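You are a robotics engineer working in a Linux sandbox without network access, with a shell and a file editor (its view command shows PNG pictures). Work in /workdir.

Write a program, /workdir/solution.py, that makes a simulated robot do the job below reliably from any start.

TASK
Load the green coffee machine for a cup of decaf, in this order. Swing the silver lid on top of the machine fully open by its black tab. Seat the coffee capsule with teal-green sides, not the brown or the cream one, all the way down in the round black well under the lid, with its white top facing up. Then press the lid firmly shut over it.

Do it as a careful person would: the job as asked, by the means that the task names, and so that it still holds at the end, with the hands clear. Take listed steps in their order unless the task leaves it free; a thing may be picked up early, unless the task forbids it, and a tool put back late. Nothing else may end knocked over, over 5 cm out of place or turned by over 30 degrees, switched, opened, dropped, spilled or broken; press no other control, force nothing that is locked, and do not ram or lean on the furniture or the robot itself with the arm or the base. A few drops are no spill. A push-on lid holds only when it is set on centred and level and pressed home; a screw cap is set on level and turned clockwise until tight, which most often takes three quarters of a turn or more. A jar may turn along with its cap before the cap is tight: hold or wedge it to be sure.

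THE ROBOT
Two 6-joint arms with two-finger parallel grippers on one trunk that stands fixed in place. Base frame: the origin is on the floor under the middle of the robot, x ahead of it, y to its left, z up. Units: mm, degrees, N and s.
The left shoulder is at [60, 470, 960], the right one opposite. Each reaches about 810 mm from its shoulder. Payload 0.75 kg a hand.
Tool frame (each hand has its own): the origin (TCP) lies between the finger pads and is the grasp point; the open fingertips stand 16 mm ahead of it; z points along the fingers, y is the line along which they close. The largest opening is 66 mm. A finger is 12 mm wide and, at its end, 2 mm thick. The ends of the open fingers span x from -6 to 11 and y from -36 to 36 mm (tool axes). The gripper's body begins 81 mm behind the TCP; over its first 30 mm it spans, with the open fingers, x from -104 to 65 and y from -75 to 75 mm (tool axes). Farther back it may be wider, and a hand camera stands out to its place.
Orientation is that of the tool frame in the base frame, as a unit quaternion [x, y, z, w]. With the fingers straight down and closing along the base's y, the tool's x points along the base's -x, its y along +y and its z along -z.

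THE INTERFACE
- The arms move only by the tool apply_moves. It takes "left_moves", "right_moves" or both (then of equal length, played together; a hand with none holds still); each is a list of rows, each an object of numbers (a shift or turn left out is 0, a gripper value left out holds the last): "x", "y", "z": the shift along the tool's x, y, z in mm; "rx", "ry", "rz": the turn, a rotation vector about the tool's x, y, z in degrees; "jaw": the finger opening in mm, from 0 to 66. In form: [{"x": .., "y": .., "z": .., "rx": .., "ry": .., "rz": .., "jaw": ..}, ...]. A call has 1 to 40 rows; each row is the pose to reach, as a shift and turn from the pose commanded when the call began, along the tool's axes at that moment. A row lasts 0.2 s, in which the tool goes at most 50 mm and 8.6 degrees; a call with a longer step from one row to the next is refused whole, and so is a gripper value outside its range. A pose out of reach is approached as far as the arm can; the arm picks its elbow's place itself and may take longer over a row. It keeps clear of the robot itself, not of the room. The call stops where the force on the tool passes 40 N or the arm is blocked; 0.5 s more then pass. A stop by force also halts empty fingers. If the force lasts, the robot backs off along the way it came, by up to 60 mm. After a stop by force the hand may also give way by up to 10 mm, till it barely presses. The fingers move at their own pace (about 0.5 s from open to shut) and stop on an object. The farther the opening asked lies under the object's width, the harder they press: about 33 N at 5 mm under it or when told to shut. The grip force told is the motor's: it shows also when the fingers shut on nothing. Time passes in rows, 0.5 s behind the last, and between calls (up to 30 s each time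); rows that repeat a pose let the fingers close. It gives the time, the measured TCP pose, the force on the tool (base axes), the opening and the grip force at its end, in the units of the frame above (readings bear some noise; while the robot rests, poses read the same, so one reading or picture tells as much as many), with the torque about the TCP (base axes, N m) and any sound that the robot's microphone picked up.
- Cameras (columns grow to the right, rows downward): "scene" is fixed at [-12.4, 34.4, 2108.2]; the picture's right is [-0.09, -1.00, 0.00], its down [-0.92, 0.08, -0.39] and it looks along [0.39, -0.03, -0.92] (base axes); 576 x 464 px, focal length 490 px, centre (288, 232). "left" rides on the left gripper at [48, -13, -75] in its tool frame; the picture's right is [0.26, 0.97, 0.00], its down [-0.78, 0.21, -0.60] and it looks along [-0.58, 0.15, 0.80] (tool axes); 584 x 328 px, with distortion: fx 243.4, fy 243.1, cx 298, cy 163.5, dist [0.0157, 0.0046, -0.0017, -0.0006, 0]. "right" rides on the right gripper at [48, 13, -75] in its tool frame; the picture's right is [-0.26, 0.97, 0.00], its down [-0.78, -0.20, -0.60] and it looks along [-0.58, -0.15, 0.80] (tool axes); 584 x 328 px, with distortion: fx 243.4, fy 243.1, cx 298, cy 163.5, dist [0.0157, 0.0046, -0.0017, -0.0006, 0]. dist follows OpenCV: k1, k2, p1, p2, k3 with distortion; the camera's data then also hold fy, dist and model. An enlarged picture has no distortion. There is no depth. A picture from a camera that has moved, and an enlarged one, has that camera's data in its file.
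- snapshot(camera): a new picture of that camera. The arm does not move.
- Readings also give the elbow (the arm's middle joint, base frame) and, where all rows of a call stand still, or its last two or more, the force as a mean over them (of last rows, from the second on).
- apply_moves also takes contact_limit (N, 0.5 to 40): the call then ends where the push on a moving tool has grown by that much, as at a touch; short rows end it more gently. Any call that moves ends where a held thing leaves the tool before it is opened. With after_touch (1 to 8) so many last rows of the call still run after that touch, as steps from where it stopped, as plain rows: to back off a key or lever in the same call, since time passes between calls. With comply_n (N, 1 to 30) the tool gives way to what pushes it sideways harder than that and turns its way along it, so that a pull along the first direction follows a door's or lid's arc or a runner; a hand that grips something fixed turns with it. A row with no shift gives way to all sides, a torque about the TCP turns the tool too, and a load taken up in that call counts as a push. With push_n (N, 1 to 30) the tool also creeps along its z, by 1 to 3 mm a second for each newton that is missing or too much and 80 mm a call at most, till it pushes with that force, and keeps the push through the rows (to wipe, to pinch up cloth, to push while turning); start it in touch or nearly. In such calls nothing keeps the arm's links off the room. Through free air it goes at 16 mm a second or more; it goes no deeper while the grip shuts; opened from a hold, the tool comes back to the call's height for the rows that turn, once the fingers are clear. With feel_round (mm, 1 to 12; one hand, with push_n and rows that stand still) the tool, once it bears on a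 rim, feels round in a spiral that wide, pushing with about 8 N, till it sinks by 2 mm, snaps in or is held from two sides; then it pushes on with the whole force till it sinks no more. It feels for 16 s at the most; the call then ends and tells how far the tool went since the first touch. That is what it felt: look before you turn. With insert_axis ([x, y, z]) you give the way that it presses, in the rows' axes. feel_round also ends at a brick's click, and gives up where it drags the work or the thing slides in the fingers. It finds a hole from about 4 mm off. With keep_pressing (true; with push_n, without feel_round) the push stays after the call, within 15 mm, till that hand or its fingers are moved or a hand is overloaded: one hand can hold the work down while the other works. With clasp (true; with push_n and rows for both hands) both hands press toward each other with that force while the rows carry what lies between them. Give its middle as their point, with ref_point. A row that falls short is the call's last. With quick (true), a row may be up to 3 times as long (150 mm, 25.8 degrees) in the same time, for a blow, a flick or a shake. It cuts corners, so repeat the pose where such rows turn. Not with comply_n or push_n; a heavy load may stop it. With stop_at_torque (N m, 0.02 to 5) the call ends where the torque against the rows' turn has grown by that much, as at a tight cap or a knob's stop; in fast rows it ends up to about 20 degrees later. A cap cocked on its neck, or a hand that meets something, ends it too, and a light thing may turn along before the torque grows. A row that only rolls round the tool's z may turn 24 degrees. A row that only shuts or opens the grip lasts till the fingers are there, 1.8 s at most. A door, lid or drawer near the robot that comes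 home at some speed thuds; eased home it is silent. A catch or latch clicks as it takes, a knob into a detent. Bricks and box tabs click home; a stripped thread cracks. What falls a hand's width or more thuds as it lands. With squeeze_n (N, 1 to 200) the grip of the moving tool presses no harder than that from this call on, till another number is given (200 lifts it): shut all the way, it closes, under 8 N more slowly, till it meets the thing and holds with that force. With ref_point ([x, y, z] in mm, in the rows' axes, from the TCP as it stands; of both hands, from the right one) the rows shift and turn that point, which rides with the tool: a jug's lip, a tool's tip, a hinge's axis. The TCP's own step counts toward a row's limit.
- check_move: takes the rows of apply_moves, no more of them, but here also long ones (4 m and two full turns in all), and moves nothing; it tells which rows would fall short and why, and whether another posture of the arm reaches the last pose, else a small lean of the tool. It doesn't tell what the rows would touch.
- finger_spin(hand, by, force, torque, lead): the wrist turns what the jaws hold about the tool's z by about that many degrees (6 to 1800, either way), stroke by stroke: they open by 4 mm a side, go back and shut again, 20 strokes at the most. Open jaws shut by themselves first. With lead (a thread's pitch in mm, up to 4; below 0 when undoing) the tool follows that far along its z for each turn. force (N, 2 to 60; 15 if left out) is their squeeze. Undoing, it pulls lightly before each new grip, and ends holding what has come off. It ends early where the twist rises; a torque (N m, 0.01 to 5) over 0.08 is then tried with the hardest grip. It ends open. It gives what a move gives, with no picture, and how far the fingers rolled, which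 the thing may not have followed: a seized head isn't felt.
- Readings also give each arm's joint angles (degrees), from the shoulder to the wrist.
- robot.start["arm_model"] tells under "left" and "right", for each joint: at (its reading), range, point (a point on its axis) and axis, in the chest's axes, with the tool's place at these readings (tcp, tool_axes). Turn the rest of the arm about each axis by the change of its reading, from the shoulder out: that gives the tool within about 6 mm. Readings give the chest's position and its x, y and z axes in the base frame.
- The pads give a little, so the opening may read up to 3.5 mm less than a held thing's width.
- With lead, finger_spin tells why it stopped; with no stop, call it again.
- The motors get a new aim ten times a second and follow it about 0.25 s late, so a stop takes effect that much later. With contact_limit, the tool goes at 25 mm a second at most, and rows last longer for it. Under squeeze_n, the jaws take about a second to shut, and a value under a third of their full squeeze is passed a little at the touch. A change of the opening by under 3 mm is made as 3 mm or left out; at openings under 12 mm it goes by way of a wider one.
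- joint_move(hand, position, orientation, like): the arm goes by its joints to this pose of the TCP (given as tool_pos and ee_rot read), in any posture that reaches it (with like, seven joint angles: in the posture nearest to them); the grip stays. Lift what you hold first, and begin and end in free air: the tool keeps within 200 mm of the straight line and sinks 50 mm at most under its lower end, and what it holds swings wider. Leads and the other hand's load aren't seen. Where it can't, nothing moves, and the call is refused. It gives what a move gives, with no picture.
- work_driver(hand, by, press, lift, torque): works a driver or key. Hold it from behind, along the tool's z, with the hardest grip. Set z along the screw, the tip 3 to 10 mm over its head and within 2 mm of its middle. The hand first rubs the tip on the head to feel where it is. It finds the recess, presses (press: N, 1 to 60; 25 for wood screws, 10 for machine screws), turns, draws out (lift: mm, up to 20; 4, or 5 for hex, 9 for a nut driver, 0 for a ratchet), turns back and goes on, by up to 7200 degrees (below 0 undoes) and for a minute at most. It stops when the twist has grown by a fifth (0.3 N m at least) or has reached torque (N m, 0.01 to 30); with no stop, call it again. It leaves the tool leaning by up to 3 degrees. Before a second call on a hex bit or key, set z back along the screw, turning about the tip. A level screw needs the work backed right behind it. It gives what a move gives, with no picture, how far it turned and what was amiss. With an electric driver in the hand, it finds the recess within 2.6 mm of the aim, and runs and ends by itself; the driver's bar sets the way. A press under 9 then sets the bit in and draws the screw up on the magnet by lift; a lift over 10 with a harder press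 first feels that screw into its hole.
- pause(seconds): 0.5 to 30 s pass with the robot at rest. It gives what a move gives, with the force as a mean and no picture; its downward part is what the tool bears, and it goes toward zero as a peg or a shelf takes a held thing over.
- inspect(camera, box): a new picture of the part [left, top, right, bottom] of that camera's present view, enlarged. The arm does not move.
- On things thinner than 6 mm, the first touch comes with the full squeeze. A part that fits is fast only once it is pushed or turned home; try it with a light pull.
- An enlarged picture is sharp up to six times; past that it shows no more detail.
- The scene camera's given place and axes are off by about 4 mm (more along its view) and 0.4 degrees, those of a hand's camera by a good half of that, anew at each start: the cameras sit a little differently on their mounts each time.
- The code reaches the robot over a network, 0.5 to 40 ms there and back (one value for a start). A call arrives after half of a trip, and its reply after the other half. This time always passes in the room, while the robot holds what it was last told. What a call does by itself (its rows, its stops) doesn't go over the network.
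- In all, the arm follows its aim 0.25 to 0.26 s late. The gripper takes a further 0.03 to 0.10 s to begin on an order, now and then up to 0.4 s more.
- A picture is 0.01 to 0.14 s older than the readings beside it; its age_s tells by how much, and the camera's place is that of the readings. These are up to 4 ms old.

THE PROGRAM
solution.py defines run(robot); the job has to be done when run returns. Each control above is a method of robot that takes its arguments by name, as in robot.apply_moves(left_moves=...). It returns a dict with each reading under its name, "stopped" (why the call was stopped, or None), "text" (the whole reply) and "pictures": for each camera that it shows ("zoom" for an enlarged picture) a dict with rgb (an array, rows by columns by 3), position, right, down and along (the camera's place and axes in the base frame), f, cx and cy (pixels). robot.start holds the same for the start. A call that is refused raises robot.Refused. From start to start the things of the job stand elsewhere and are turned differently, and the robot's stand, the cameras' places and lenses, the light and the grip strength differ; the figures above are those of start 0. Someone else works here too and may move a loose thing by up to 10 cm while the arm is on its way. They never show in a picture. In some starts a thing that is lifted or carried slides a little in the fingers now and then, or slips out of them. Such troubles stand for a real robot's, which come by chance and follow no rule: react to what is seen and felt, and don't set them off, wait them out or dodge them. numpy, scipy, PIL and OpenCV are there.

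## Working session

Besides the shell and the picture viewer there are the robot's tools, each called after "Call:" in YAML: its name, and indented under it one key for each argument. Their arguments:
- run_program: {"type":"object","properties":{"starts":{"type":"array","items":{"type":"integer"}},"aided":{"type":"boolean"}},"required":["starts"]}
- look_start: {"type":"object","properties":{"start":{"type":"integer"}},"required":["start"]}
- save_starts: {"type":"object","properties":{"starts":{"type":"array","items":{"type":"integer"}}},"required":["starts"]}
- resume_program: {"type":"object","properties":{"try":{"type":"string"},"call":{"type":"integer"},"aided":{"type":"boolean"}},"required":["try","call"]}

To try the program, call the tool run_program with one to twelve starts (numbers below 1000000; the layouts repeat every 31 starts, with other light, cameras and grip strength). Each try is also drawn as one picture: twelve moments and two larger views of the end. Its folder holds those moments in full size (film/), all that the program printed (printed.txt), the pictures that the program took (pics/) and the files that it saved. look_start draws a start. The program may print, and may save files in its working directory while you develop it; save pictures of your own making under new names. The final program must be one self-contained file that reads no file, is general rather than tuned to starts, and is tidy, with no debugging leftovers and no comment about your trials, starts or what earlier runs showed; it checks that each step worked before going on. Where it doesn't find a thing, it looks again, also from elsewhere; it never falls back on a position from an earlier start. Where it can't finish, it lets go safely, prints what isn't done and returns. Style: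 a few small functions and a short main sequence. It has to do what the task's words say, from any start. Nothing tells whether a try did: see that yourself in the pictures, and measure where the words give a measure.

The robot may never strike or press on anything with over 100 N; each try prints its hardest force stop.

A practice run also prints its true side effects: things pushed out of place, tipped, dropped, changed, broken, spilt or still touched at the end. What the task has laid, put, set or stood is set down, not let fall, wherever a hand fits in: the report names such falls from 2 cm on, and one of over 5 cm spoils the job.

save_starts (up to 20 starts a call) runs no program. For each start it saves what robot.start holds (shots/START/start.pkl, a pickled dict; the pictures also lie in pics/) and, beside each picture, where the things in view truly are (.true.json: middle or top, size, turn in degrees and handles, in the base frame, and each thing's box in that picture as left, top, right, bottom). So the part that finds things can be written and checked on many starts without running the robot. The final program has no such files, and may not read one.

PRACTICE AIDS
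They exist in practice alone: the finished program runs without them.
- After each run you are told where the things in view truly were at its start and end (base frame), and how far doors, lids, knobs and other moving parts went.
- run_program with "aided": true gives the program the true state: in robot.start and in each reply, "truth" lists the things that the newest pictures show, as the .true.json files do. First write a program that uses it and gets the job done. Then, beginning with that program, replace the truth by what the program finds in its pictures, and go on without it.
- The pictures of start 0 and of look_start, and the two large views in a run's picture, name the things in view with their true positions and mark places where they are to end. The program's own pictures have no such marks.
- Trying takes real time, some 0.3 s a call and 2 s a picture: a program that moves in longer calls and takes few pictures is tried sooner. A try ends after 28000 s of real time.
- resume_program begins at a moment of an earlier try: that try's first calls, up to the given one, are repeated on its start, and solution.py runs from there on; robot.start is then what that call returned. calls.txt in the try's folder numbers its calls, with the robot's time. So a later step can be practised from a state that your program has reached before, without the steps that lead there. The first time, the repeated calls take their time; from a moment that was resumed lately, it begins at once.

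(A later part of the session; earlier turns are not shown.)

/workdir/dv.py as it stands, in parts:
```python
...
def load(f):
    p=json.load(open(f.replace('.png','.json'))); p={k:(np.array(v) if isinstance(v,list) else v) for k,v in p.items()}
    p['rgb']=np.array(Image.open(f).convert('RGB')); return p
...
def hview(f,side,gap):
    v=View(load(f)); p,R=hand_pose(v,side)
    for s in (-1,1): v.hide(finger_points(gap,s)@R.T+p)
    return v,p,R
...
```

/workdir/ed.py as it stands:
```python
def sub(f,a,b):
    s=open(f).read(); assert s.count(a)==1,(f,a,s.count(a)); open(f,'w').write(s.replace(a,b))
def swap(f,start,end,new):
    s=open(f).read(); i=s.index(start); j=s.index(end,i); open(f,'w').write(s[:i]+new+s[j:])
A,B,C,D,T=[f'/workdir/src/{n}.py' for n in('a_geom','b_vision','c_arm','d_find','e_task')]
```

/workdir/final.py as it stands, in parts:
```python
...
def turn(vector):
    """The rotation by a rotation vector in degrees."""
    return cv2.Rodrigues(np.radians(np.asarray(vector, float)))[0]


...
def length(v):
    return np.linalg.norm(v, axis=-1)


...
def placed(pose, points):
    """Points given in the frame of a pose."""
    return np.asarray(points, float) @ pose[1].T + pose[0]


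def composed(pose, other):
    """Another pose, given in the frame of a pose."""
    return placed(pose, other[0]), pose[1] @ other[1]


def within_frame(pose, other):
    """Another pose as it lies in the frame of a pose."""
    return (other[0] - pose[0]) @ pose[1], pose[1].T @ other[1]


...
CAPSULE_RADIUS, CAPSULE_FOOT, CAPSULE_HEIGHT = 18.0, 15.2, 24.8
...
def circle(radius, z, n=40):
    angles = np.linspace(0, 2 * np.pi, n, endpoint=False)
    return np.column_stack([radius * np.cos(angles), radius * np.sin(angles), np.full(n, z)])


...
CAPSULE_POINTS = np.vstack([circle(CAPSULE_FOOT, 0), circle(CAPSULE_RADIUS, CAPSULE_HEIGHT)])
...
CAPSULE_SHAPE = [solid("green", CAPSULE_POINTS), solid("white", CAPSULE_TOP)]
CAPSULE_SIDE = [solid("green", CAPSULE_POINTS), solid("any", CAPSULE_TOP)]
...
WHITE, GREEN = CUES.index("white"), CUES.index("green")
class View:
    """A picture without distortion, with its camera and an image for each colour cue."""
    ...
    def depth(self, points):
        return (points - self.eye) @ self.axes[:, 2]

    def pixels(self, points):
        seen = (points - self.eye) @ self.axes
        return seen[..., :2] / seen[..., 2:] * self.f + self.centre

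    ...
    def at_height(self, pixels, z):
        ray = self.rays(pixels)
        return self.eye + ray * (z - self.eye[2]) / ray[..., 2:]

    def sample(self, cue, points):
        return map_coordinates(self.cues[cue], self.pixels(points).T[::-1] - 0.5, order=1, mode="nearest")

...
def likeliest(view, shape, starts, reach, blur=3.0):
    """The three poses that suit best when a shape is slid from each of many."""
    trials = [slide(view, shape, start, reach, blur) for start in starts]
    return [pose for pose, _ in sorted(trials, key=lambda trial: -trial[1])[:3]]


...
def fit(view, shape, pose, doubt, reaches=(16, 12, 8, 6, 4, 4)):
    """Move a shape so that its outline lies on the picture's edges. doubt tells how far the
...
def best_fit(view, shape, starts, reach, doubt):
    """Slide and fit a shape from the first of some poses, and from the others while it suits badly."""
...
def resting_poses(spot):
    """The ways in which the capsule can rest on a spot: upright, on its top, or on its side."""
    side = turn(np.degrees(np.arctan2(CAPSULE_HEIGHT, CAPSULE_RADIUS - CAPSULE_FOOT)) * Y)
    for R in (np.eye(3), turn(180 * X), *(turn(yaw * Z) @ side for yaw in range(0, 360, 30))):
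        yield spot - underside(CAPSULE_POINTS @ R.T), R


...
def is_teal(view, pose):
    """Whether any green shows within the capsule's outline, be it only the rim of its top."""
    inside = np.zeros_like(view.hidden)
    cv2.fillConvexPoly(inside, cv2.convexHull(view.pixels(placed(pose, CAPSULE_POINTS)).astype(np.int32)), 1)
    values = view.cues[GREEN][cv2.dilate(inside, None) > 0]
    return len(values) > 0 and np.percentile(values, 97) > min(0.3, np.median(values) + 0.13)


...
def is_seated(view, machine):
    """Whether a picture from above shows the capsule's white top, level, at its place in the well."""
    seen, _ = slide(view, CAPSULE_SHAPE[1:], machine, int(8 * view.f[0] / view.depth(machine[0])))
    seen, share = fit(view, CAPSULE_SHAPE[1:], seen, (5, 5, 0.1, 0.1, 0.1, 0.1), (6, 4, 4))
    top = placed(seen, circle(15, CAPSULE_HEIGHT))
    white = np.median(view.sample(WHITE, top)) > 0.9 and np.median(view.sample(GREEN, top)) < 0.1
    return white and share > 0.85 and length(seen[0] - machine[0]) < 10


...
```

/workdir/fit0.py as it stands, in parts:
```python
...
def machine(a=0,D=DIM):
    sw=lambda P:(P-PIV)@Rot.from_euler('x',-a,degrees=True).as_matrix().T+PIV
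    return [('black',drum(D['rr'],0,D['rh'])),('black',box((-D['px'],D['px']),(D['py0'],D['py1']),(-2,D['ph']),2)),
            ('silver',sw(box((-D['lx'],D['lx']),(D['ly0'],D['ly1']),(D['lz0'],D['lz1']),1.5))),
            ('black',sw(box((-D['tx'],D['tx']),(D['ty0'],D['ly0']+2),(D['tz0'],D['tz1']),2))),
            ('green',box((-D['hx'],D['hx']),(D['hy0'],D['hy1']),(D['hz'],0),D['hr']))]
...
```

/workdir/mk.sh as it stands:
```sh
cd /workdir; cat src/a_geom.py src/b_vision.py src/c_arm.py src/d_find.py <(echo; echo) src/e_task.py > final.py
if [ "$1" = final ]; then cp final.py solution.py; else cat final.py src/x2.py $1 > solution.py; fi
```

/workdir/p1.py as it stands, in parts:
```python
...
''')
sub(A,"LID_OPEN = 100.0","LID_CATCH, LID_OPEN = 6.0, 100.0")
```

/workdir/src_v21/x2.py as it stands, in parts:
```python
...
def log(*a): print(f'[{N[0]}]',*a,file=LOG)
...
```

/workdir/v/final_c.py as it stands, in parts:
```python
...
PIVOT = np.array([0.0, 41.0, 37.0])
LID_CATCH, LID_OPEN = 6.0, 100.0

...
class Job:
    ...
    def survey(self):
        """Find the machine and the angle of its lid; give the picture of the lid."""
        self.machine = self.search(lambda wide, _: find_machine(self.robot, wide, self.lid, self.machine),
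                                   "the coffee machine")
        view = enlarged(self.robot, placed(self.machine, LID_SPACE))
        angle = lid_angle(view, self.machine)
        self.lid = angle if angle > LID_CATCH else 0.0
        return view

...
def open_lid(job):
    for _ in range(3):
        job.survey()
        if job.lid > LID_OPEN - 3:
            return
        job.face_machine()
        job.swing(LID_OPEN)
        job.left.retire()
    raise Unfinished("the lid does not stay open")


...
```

```bash
cd /workdir && cat > t39.py <<'E'
from dv import *
from multiprocessing import Pool
def one(run):
    Zs=sorted(glob.glob(run+'/pics/*_zoom.png'),key=lambda f:int(f.split('/')[-1].split('_')[0])); low=[json.load(open(f[:-3]+'json'))['position'][2]<1500 for f in Zs]
    ends=[i for i in range(6,len(Zs)-1) if all(low[i-5:i+1]) and not low[i+1]]
    if not ends: return
    i=ends[-1]; v,p,R=hview(Zs[i-1],'left',33); w,p2,R2=hview(Zs[i],'left',33)
    if p2[2]<1140: return
    ax=turn(-(180-50)*Y); held=(np.array([10,0,11.])-12.4*ax[:,2],ax)
    seen,sh=best_fit(v,CAPSULE_SIDE,[composed((p,R),held)],int(v.f[0]/6),(6,6,6,15,15,15))
    if sh<.8: return
    held=within_frame((p,R),seen); o=[]
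    for view,pose in ((v,(p,R)),(w,(p2,R2))):
        foot=placed(composed(pose,held),circle(CAPSULE_FOOT,3)); k=length(foot-view.eye).argmin()
        o+=[view.sample(GREEN,foot)[k]]
        hi=placed(composed(pose,held),circle(CAPSULE_RADIUS,CAPSULE_HEIGHT-3)); o+=[view.sample(GREEN,hi)[length(hi-view.eye).argmin()]]
    return (Zs[i],*o)
if __name__=='__main__':
    for r in pickle.load(open('v/seat.pkl','rb')):
        if r[1]<.8 and r[3]/r[5]>.82: print(r[0],np.round(r[1:],2).tolist())
    runs=[r for r in sorted(glob.glob('runs/0*')) if int(r[5:8])>=20]
    R=[o for o in Pool(6).map(one,runs) if o]; A=np.array([r[1:] for r in R]); np.set_printoptions(precision=2)
    print(len(A),'free: foot, side | in well: foot, side'); print(np.percentile(A,[0,3,50,97,100],axis=0))
    print([(r[0][5:],round(r[3],2)) for r in sorted(R,key=lambda r:-r[3])[:4]])
E
python3 t39.py
```

```text
runs/019_start19/pics/051_zoom.png [0.31, 0.96, 0.91, -0.28, 1.07, 0.21]
runs/020_start107/pics/164_zoom.png [0.26, 11.47, 1.94, -0.05, 1.28, -0.02]
runs/026_start1219/pics/042_zoom.png [0.12, 11.37, 2.1, 0.01, 1.29, 0.28]
81 free: foot, side | in well: foot, side
[[ 0.92  0.82 -0.53 -0.49]
 [ 0.96  0.86 -0.49 -0.36]
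 [ 1.22  1.13 -0.35  1.35]
 [ 1.44  1.38 -0.08  1.62]
 [ 1.44  1.43  0.07  1.65]]
[('020_start101/pics/111_zoom.png', np.float32(0.07)), ('025_start202/pics/171_zoom.png', np.float32(0.01)), ('033_start2034/pics/113_zoom.png', np.float32(-0.06)), ('024_start523/pics/109_zoom.png', np.float32(-0.1))]
```

```bash
cd /workdir && cat > p2.py <<'E'
from ed import *
sub(T,'''    top = placed(seen, circle(15, CAPSULE_HEIGHT))
    white = np.median(view.sample(WHITE, top)) > 0.9 and np.median(view.sample(GREEN, top)) < 0.1
    return white and share > 0.85 and length(seen[0] - machine[0]) < 10
''','''    top, body = (np.median(view.sample(WHITE, placed(seen, ring)))
                 for ring in (circle(15, CAPSULE_HEIGHT), circle(48, 0)))
    return top > 0.9 * body and share > 0.85 and length(seen[0] - machine[0]) < 10
''')
sub(D,'''    values = view.cues[GREEN][cv2.dilate(inside, None) > 0]
    return len(values) > 0 and np.percentile(values, 97) > min(0.3, np.median(values) + 0.13)
''','''    green, white = (view.cues[cue][cv2.dilate(inside, None) > 0] for cue in (GREEN, WHITE))
    return len(green) > 0 and np.percentile(green, 97) > min(0.3, np.median(green[white >= np.median(white)]) + 0.13)
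''')
E
python3 p2.py && cat > t40.py <<'E'
from dv import *
from multiprocessing import Pool
def one(f):
    j=json.load(open(f[:-3]+'json'))
    if j['position'][2]<1500 or j['f']<2700: return
    view=View(load(f)); spot=view.at_height(view.size/2,946)-10*Z
    if spot[1]>60 or length(view.at_height(view.size/2,1156)[:2]-np.array([[440,45],[440,95],[490,95],[490,45],[590,195],[490,195]])).min()<25: return
    reach=int(20*view.f[0]/view.depth(spot))
    pose,share=max((fit(view,CAPSULE_SHAPE,p,(10,10,10,1,1,15),(8,6,4,4)) for p in likeliest(view,CAPSULE_SHAPE,resting_poses(spot),reach)),key=lambda x:x[1])
    inside=np.zeros_like(view.hidden); cv2.fillConvexPoly(inside,cv2.convexHull(view.pixels(placed(pose,CAPSULE_POINTS)).astype(np.int32)),1)
    g,w=(view.cues[c][cv2.dilate(inside,None)>0] for c in (GREEN,WHITE))
    if not len(g): return
    p=np.percentile(g,97)
    return f,share,p-min(.3,np.median(g)+.13),p-min(.3,np.median(g[w>=np.median(w)])+.13),*pose[0][:2]
if __name__=='__main__':
    F=[f for r in sorted(glob.glob('runs/0*')) if int(r[5:8])>=20 for f in sorted(glob.glob(r+'/pics/*_zoom.png'))]
    R=[o for o in Pool(6).map(one,F,20) if o]; A=np.array([r[1:] for r in R]); np.set_printoptions(precision=2); print(len(R))
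    good=A[:,0]>.8; print('fit ok',good.sum(),'old teal',(A[good,1]>0).sum(),'new teal',(A[good,2]>0).sum())
    print('teal margins',np.percentile(A[good&(A[:,1]>0)][:,:3],[0,3,50],axis=0))
    for r in R:
        if r[1]>.8 and (min(r[2:4])<.08): print(r[0][5:],np.round(r[1:],2).tolist())
    print('best shares of the rejected',np.sort(A[~good,0])[-8:])
E
time python3 t40.py | cut -c1-150 | head -40; bash mk.sh
```

```text
401
fit ok 216 old teal 184 new teal 183
teal margins [[ 1.    0.01 -0.  ]
 [ 1.    0.08  0.08]
 [ 1.    0.28  0.28]]
020_start104/pics/079_zoom.png [1.0, 0.01, -0.0, 337.06, -75.44]
024_start523/pics/046_zoom.png [1.0, 0.07, 0.08, 428.65, -171.25]
024_start523/pics/082_zoom.png [1.0, 0.05, 0.06, 375.4, 23.26]
025_start207/pics/044_zoom.png [1.0, 0.05, 0.04, 501.14, -240.1]
025_start209/pics/045_zoom.png [1.0, 0.07, 0.07, 519.9, -229.64]
026_start1212/pics/047_zoom.png [0.82, -0.07, -0.08, 552.99, -58.22]
026_start1212/pics/083_zoom.png [0.83, -0.07, -0.08, 552.98, -58.23]
026_start1216/pics/079_zoom.png [0.84, -0.04, -0.06, 549.6, -55.55]
026_start1221/pics/046_zoom.png [0.85, -0.11, -0.12, 547.18, -53.51]
026_start1221/pics/080_zoom.png [0.84, -0.11, -0.11, 547.1, -53.47]
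027_start1212/pics/046_zoom.png [0.83, -0.07, -0.08, 552.97, -58.22]
027_start1212/pics/083_zoom.png [0.83, -0.07, -0.08, 552.96, -58.21]
031_start1212/pics/045_zoom.png [0.84, -0.07, -0.08, 552.91, -58.2]
031_start1212/pics/080_zoom.png [0.85, -0.07, -0.08, 553.01, -58.25]
031_start1212/pics/100_zoom.png [0.83, -0.07, -0.08, 552.98, -58.24]
032_start2016/pics/101_zoom.png [0.8, -0.11, -0.12, 610.6, -21.68]
032_start2019/pics/044_zoom.png [0.82, -0.08, -0.09, 554.96, -55.14]
032_start2019/pics/077_zoom.png [0.82, -0.08, -0.09, 554.9, -55.12]
032_start2020/pics/046_zoom.png [0.83, -0.12, -0.13, 546.39, -67.67]
032_start2020/pics/082_zoom.png [0.83, -0.12, -0.13, 546.37, -67.66]
032_start2021/pics/044_zoom.png [0.81, -0.06, -0.07, 552.01, -66.56]
032_start2021/pics/078_zoom.png [0.82, -0.06, -0.07, 552.02, -66.58]
032_start2022/pics/045_zoom.png [1.0, 0.06, 0.06, 334.13, -368.78]
032_start2024/pics/081_zoom.png [0.81, -0.13, -0.13, 552.27, -57.35]
032_start2025/pics/079_zoom.png [0.82, -0.12, -0.13, 546.07, -68.22]
032_start2026/pics/045_zoom.png [0.86, -0.1, -0.11, 552.55, -15.5]
032_start2026/pics/081_zoom.png [0.84, -0.11, -0.11, 552.36, -15.48]
033_start2027/pics/150_zoom.png [0.84, -0.11, -0.12, 544.22, -67.88]
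033_start2027/pics/253_zoom.png [0.84, -0.11, -0.12, 544.34, -67.85]
033_start2027/pics/360_zoom.png [0.84, -0.11, -0.12, 544.16, -67.9]
033_start2027/pics/463_zoom.png [0.83, -0.11, -0.12, 544.23, -67.88]
033_start2027/pics/571_zoom.png [0.83, -0.11, -0.12, 544.18, -67.89]
033_start2030/pics/079_zoom.png [0.82, -0.07, -0.08, 556.29, -58.14]
033_start2031/pics/046_zoom.png [0.82, -0.1, -0.11, 553.57, -70.29]
033_start2031/pics/082_zoom.png [0.82, -0.1, -0.1, 553.57, -70.29]
real	0m16.943s
user	0m30.311s
sys	0m3.088s
```

Call:
run_program:
  starts: [2027,2044,2042]
  aided: true

```text
start 2027: the program ran to its end; ended at 164 s after 141 calls; force stops 0; side effects: none; picture: runs/035_start2027/film.png
truly, at the start (base frame, mm): coffee machine lid middle [440.0, 51.0, 1173.0], turned to -0.0 degrees (shut 0.0, open 100.0); decaf coffee capsule middle [407.0, -356.0, 948.0], turned -118.0 degrees; coffee machine capsule well top [440.0, 55.0, 1136.0], turned 0.0 degrees; coffee machine plug middle [340.0, 323.0, 1026.0], turned 0.0 degrees; coffee machine cord middle [356.0, 277.0, 951.0]; coffee machine small cup key middle [410.0, 170.0, 1138.0], slid to -0.0 (shut 0.0, open 2.0); coffee machine large cup key middle [470.0, 170.0, 1138.0], slid to -0.0 (shut 0.0, open 2.0); coffee machine middle [497.0, 105.0, 1052.0], turned 0.0 degrees; stirring spoon middle [480.0, -160.0, 940.0], turned -165.0 degrees; coffee machine tank middle [568.0, 170.0, 1034.0], turned 0.0 degrees; milk frother plug middle [680.0, 323.0, 1026.0], turned 0.0 degrees
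truly, at the end (base frame, mm): coffee machine lid middle [440.0, 51.0, 1173.0], turned to -0.0 degrees (shut 0.0, open 100.0); decaf coffee capsule middle [438.0, 54.0, 1148.0], turned -37.0 degrees; coffee machine capsule well top [440.0, 55.0, 1136.0], turned 0.0 degrees; coffee machine plug middle [340.0, 323.0, 1026.0], turned 0.0 degrees; coffee machine small cup key middle [410.0, 170.0, 1138.0], slid to -0.0 (shut 0.0, open 2.0); coffee machine large cup key middle [470.0, 170.0, 1138.0], slid to -0.0 (shut 0.0, open 2.0); coffee machine cord middle [356.0, 276.0, 951.0]; coffee machine middle [498.0, 105.0, 1052.0], turned 0.0 degrees; coffee machine tank middle [568.0, 170.0, 1034.0], turned 0.0 degrees
truly, parts that move: coffee machine lid turns from 0 (shut) to 100 (open) degrees: -0 at the start, -0 to 100 on the way, -0 at the end; coffee machine small cup key slides from 0 (shut) to 2 (open) mm: -0 at the start, -0 to -0 on the way, -0 at the end; coffee machine large cup key slides from 0 (shut) to 2 (open) mm: -0 at the start, -0 to -0 on the way, -0 at the end; milk frother start key slides from 0 (shut) to 2 (open) mm: -0 at the start, -0 to -0 on the way, -0 at the end
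The machine is loaded and shut.

start 2044: the program ran to its end; ended at 205 s after 185 calls; force stops 0; side effects: none; picture: runs/035_start2044/film.png
truly, at the start (base frame, mm): coffee machine lid middle [440.0, 51.0, 1173.0], turned to -0.0 degrees (shut 0.0, open 100.0); decaf coffee capsule middle [442.0, -322.0, 948.0], turned -43.0 degrees; coffee machine capsule well top [440.0, 55.0, 1136.0], turned 0.0 degrees; coffee machine plug middle [340.0, 323.0, 1026.0], turned 0.0 degrees; coffee machine cord middle [356.0, 277.0, 951.0]; coffee machine small cup key middle [410.0, 170.0, 1138.0], slid to -0.0 (shut 0.0, open 2.0); coffee machine large cup key middle [470.0, 170.0, 1138.0], slid to -0.0 (shut 0.0, open 2.0); coffee machine middle [497.0, 105.0, 1052.0], turned 0.0 degrees; stirring spoon middle [480.0, -160.0, 940.0], turned -165.0 degrees; coffee machine tank middle [568.0, 170.0, 1034.0], turned 0.0 degrees; milk frother plug middle [680.0, 323.0, 1026.0], turned 0.0 degrees
truly, at the end (base frame, mm): coffee machine lid middle [428.0, 53.0, 1173.0], turned to -0.0 degrees (shut 0.0, open 100.0); decaf coffee capsule middle [429.0, 58.0, 1148.0], turned 34.0 degrees; coffee machine capsule well top [428.0, 57.0, 1136.0], turned -4.0 degrees; coffee machine plug middle [340.0, 323.0, 1026.0], turned 0.0 degrees; coffee machine small cup key middle [406.0, 173.0, 1138.0], slid to -0.0 (shut 0.0, open 2.0); coffee machine large cup key middle [465.0, 170.0, 1138.0], slid to -0.0 (shut 0.0, open 2.0); coffee machine cord middle [355.0, 279.0, 951.0]; coffee machine middle [489.0, 103.0, 1052.0], turned -4.0 degrees; coffee machine tank middle [563.0, 163.0, 1034.0], turned -3.0 degrees
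truly, parts that move: coffee machine lid turns from 0 (shut) to 100 (open) degrees: -0 at the start, -0 to 100 on the way, -0 at the end; coffee machine small cup key slides from 0 (shut) to 2 (open) mm: -0 at the start, -0 to -0 on the way, -0 at the end; coffee machine large cup key slides from 0 (shut) to 2 (open) mm: -0 at the start, -0 to -0 on the way, -0 at the end; milk frother start key slides from 0 (shut) to 2 (open) mm: -0 at the start, -0 to -0 on the way, -0 at the end
load_capsule: the right hand's camera does not show the thing where it was
The machine is loaded and shut.

start 2042: the program ran to its end; ended at 164 s after 142 calls; force stops 1, the hardest at 40 N; side effects: none; picture: runs/035_start2042/film.png
truly, at the start (base frame, mm): coffee machine lid middle [490.0, 201.0, 1173.0], turned to -0.0 degrees (shut 0.0, open 100.0); decaf coffee capsule middle [437.0, -156.0, 948.0], turned 148.0 degrees; coffee machine capsule well top [490.0, 205.0, 1136.0], turned 0.0 degrees; coffee machine plug middle [390.0, 473.0, 1026.0], turned 0.0 degrees; coffee machine small cup key middle [460.0, 320.0, 1138.0], slid to -0.0 (shut 0.0, open 2.0); coffee machine cord middle [406.0, 427.0, 951.0]; coffee machine large cup key middle [520.0, 320.0, 1138.0], slid to -0.0 (shut 0.0, open 2.0); coffee machine middle [547.0, 255.0, 1052.0], turned 0.0 degrees; coffee machine tank middle [618.0, 320.0, 1034.0], turned 0.0 degrees; milk frother plug middle [730.0, 473.0, 1026.0], turned 0.0 degrees
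truly, at the end (base frame, mm): coffee machine lid middle [490.0, 201.0, 1173.0], turned to -0.0 degrees (shut 0.0, open 100.0); decaf coffee capsule middle [490.0, 204.0, 1148.0], turned -148.0 degrees; coffee machine capsule well top [490.0, 205.0, 1136.0], turned 0.0 degrees; coffee machine small cup key middle [460.0, 320.0, 1138.0], slid to -0.0 (shut 0.0, open 2.0); coffee machine plug middle [390.0, 473.0, 1026.0], turned 0.0 degrees; coffee machine large cup key middle [520.0, 320.0, 1138.0], slid to -0.0 (shut 0.0, open 2.0); coffee machine cord middle [406.0, 426.0, 951.0]; coffee machine middle [548.0, 255.0, 1052.0], turned 0.0 degrees; coffee machine tank middle [618.0, 320.0, 1034.0], turned 0.0 degrees
truly, parts that move: coffee machine lid turns from 0 (shut) to 100 (open) degrees: -0 at the start, -0 to 100 on the way, -0 at the end; coffee machine small cup key slides from 0 (shut) to 2 (open) mm: -0 at the start, -0 to -0 on the way, -0 at the end; coffee machine large cup key slides from 0 (shut) to 2 (open) mm: -0 at the start, -0 to -0 on the way, -0 at the end
The machine is loaded and shut.
```

```bash
cd /workdir; grep -n "circle(48" src/e_task.py; echo == 2044; grep -E "survey|FAILS|!|     go|sight left|release" runs/035_start2044/log.txt | sed 's/cap \[[^]]*\] t[0-9]* //; s/gap .* est/est/' | cut -c1-150; echo == 2042; grep -B2 -A2 "stopped st" runs/035_start2042/log.txt | cut -c1-230
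```

```text
356:                 for ring in (circle(15, CAPSULE_HEIGHT), circle(48, 0)))
== 2044
[6] survey 0.9 [ 435.8   61.6 1132.2] yaw -0.1 lid 0.0 | lid -0.0 W [440, 55, 1136]
[9] sight left 0.84 shift [-12.1   1.5  -4.8] twist [ 0.9  0.1 -1.3] | lid -0.0 W [440, 55, 1136]
[11] sight left 0.96 shift [-15.7   6.3  -8. ] twist [ 2.6  0.3 -2.1] | lid -0.0 W [440, 55, 1136]
[13] sight left 0.92 shift [-11.    5.4  -6.8] twist [ 1.8  1.2 -2.1] | lid -0.0 W [440, 55, 1136]
[32] survey 0.87 [ 435.6   61.3 1132.2] yaw -0.1 lid 97.0 | lid 100.0 W [440, 55, 1136]
[35] sight left 0.8 shift [-12.4   3.   -5.1] twist [ 0.7 -0.1 -1.8] | lid 100.0 W [440, 55, 1136]
[37] sight left 1.0 shift [-15.3  -3.5  -9.3] twist [0.9 0.  0.5] | lid 100.0 W [440, 55, 1136]
[39] sight left 0.89 shift [-14.   -1.3  -7.8] twist [ 3.   0.  -0.2] | lid 100.0 W [440, 55, 1136]
[53] survey 0.88 [ 424.1   63.  1132.2] yaw -3.6 lid 100.0 | lid 100.0 W [428, 57, 1136]
[57] survey 0.89 [ 424.1   63.  1132.2] yaw -3.6 lid 100.0 | lid 100.0 W [428, 57, 1136]
[65] sight FAILS the right hand's camera does not show the thing where it was 0.28 lid 100.0 W [428, 57, 1136]
[65] pick FAILS the right hand's camera does not show the thing where it was 0.28 lid 100.0 W [428, 57, 1136]
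[72] survey 0.88 [ 424.1   63.  1132.2] yaw -3.6 lid 100.0 | lid 100.0 W [428, 57, 1136]
[87]      go right [ 383.6 -352.5  958.9] [2.2, 2.1, 3.1, 1.1] [0.92, 0.38]
[97] release right est [ 309.8 -104.   945.1] | lid 100.0 W [428, 57, 1136]
[106] survey 0.88 [ 424.1   63.  1132.2] yaw -3.6 lid 100.0 | lid 100.0 W [428, 57, 1136]
[114] sight left 1.0 shift [-14.2  11.5   0.9] twist [1.  0.5 0. ] | lid 100.0 W [428, 57, 1136]
[116] sight left 1.0 shift [-10.8  10.5  -2. ] twist [0.8 0.3 0. ] | lid 100.0 W [428, 57, 1136]
[118] sight left 1.0 shift [-9.4 10.3 -2.9] twist [0.8 0.3 0. ] | lid 100.0 W [428, 57, 1136]
[120] sight left 0.99 shift [-8.1 10.2 -3.5] twist [0.8 0.3 0. ] | lid 100.0 W [428, 57, 1136]
[123] sight left 1.0 shift [-8.5 10.  -4. ] twist [0.8 0.3 0. ] | lid 100.0 W [428, 57, 1136]
[130] sight left 0.91 shift [-10.7   2.2  -5.1] twist [ 0.8  0.1 -1.4] | lid 100.0 W [428, 57, 1136]
[132] sight left 0.94 shift [-10.1   2.1  -4.4] twist [ 0.8  0.2 -1.5] | lid 100.0 W [428, 57, 1136]
[138]      go left [ 418.6   61.5 1173.6] [3.0] [1.2, 0.56]
[139] release left est [ 422.6   62.4 1160.2] | lid 100.0 W [428, 57, 1136]
[149] survey 0.89 [ 424.1   63.1 1132.2] yaw -3.6 lid 100.0 | lid 100.0 W [428, 57, 1136]
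[153] survey 0.89 [ 424.2   63.1 1132.1] yaw -3.6 lid 100.0 | lid 100.0 W [428, 57, 1136]
[156] sight left 0.83 shift [-12.7   2.   -5.2] twist [ 0.6 -0.3 -1.1] | lid 100.0 W [428, 57, 1136]
[158] sight left 1.0 shift [-13.9   3.2  -9.8] twist [ 0.9 -0.4 -0.3] | lid 100.0 W [428, 57, 1136]
[161] sight left 1.0 shift [-16.    1.   -9.4] twist [0.6 0.5 2.4] | lid 100.0 W [428, 57, 1136]
[170]    ! apply_moves stopped None heard click
[175] sight left 0.92 shift [-10.1   1.6  -5.3] twist [ 0.9  0.3 -1. ] | lid -0.0 W [428, 57, 1136]
[182] sight left 0.92 shift [-10.2   0.6  -5.4] twist [ 0.9  0.3 -0.5] | lid -0.0 W [428, 57, 1136]
== 2042
[132] sight left 0.89 shift [ 3.1  1.6 11.2] twist [ 2.1 -2.   1.3] | cap [490, 204, 1148] t0 lid -0.0 W [490, 205, 1136]
[135]      go left [ 478.6  167.3 1203.5] [4.5, 4.7] [0.83, 0.33]
[136]    ! apply_moves stopped stopped in row 9 (left hand): the force on the tool passed its limit at 40 N (the readings are from after the stop); the commanded pose is now the measured one heard None
[139] sight left 0.91 shift [ 3.1  1.7 11.1] twist [ 2.  -2.   1.3] | cap [490, 204, 1148] t0 lid -0.0 W [490, 205, 1136]
[139] lid_angle 0.0 | cap [490, 204, 1148] t0 lid -0.0 W [490, 205, 1136]
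```

```bash
cd /workdir && python3 - <<'E'
import glob,re,collections
c=collections.Counter()
for f in glob.glob('runs/0[23]*/log.txt'):
    for m in re.finditer(r'survey \S+ \[.*?\] yaw \S+ lid (\S+) \|.*?lid (\S+)',open(f).read()): c[(round(float(m[2])),round(float(m[1])))]+=1
print(sorted(c.items()))
from ed import *
sub(A,"LID_CATCH, LID_OPEN = 6.0, 100.0","LID_OPEN = 100.0")
sub(T,'''        """Find the machine and the angle of its lid; give the picture of the lid."""''','''        """Find the machine and the angle of its lid; give the picture of the lid.
        An angle within the picture's doubt of an end stop is taken for that stop."""''')
sub(T,"        self.lid = angle if angle > LID_CATCH else 0.0\n","        self.lid = next((stop for stop in (0.0, LID_OPEN) if abs(angle - stop) < 6), angle)\n")
sub(T,"        if job.lid > LID_OPEN - 3:\n","        if job.lid == LID_OPEN:\n")
E
bash mk.sh final && cp solution.py v/final_d.py && python3 -c "import solution" && awk 'length>120' solution.py | wc -l && diff v/final_c.py solution.py | grep '^>'
```

```text
[((0, 0), 26), ((0, 1), 9), ((0, 2), 1), ((0, 3), 1), ((100, 97), 1), ((100, 98), 1), ((100, 99), 5), ((100, 100), 127), ((100, 101), 27)]
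0
> LID_OPEN = 100.0
>     green, white = (view.cues[cue][cv2.dilate(inside, None) > 0] for cue in (GREEN, WHITE))
>     return len(green) > 0 and np.percentile(green, 97) > min(0.3, np.median(green[white >= np.median(white)]) + 0.13)
>         """Find the machine and the angle of its lid; give the picture of the lid.
>         An angle within the picture's doubt of an end stop is taken for that stop."""
>         self.lid = next((stop for stop in (0.0, LID_OPEN) if abs(angle - stop) < 6), angle)
>         if job.lid == LID_OPEN:
>     top, body = (np.median(view.sample(WHITE, placed(seen, ring)))
>                  for ring in (circle(15, CAPSULE_HEIGHT), circle(48, 0)))
>     return top > 0.9 * body and share > 0.85 and length(seen[0] - machine[0]) < 10
```

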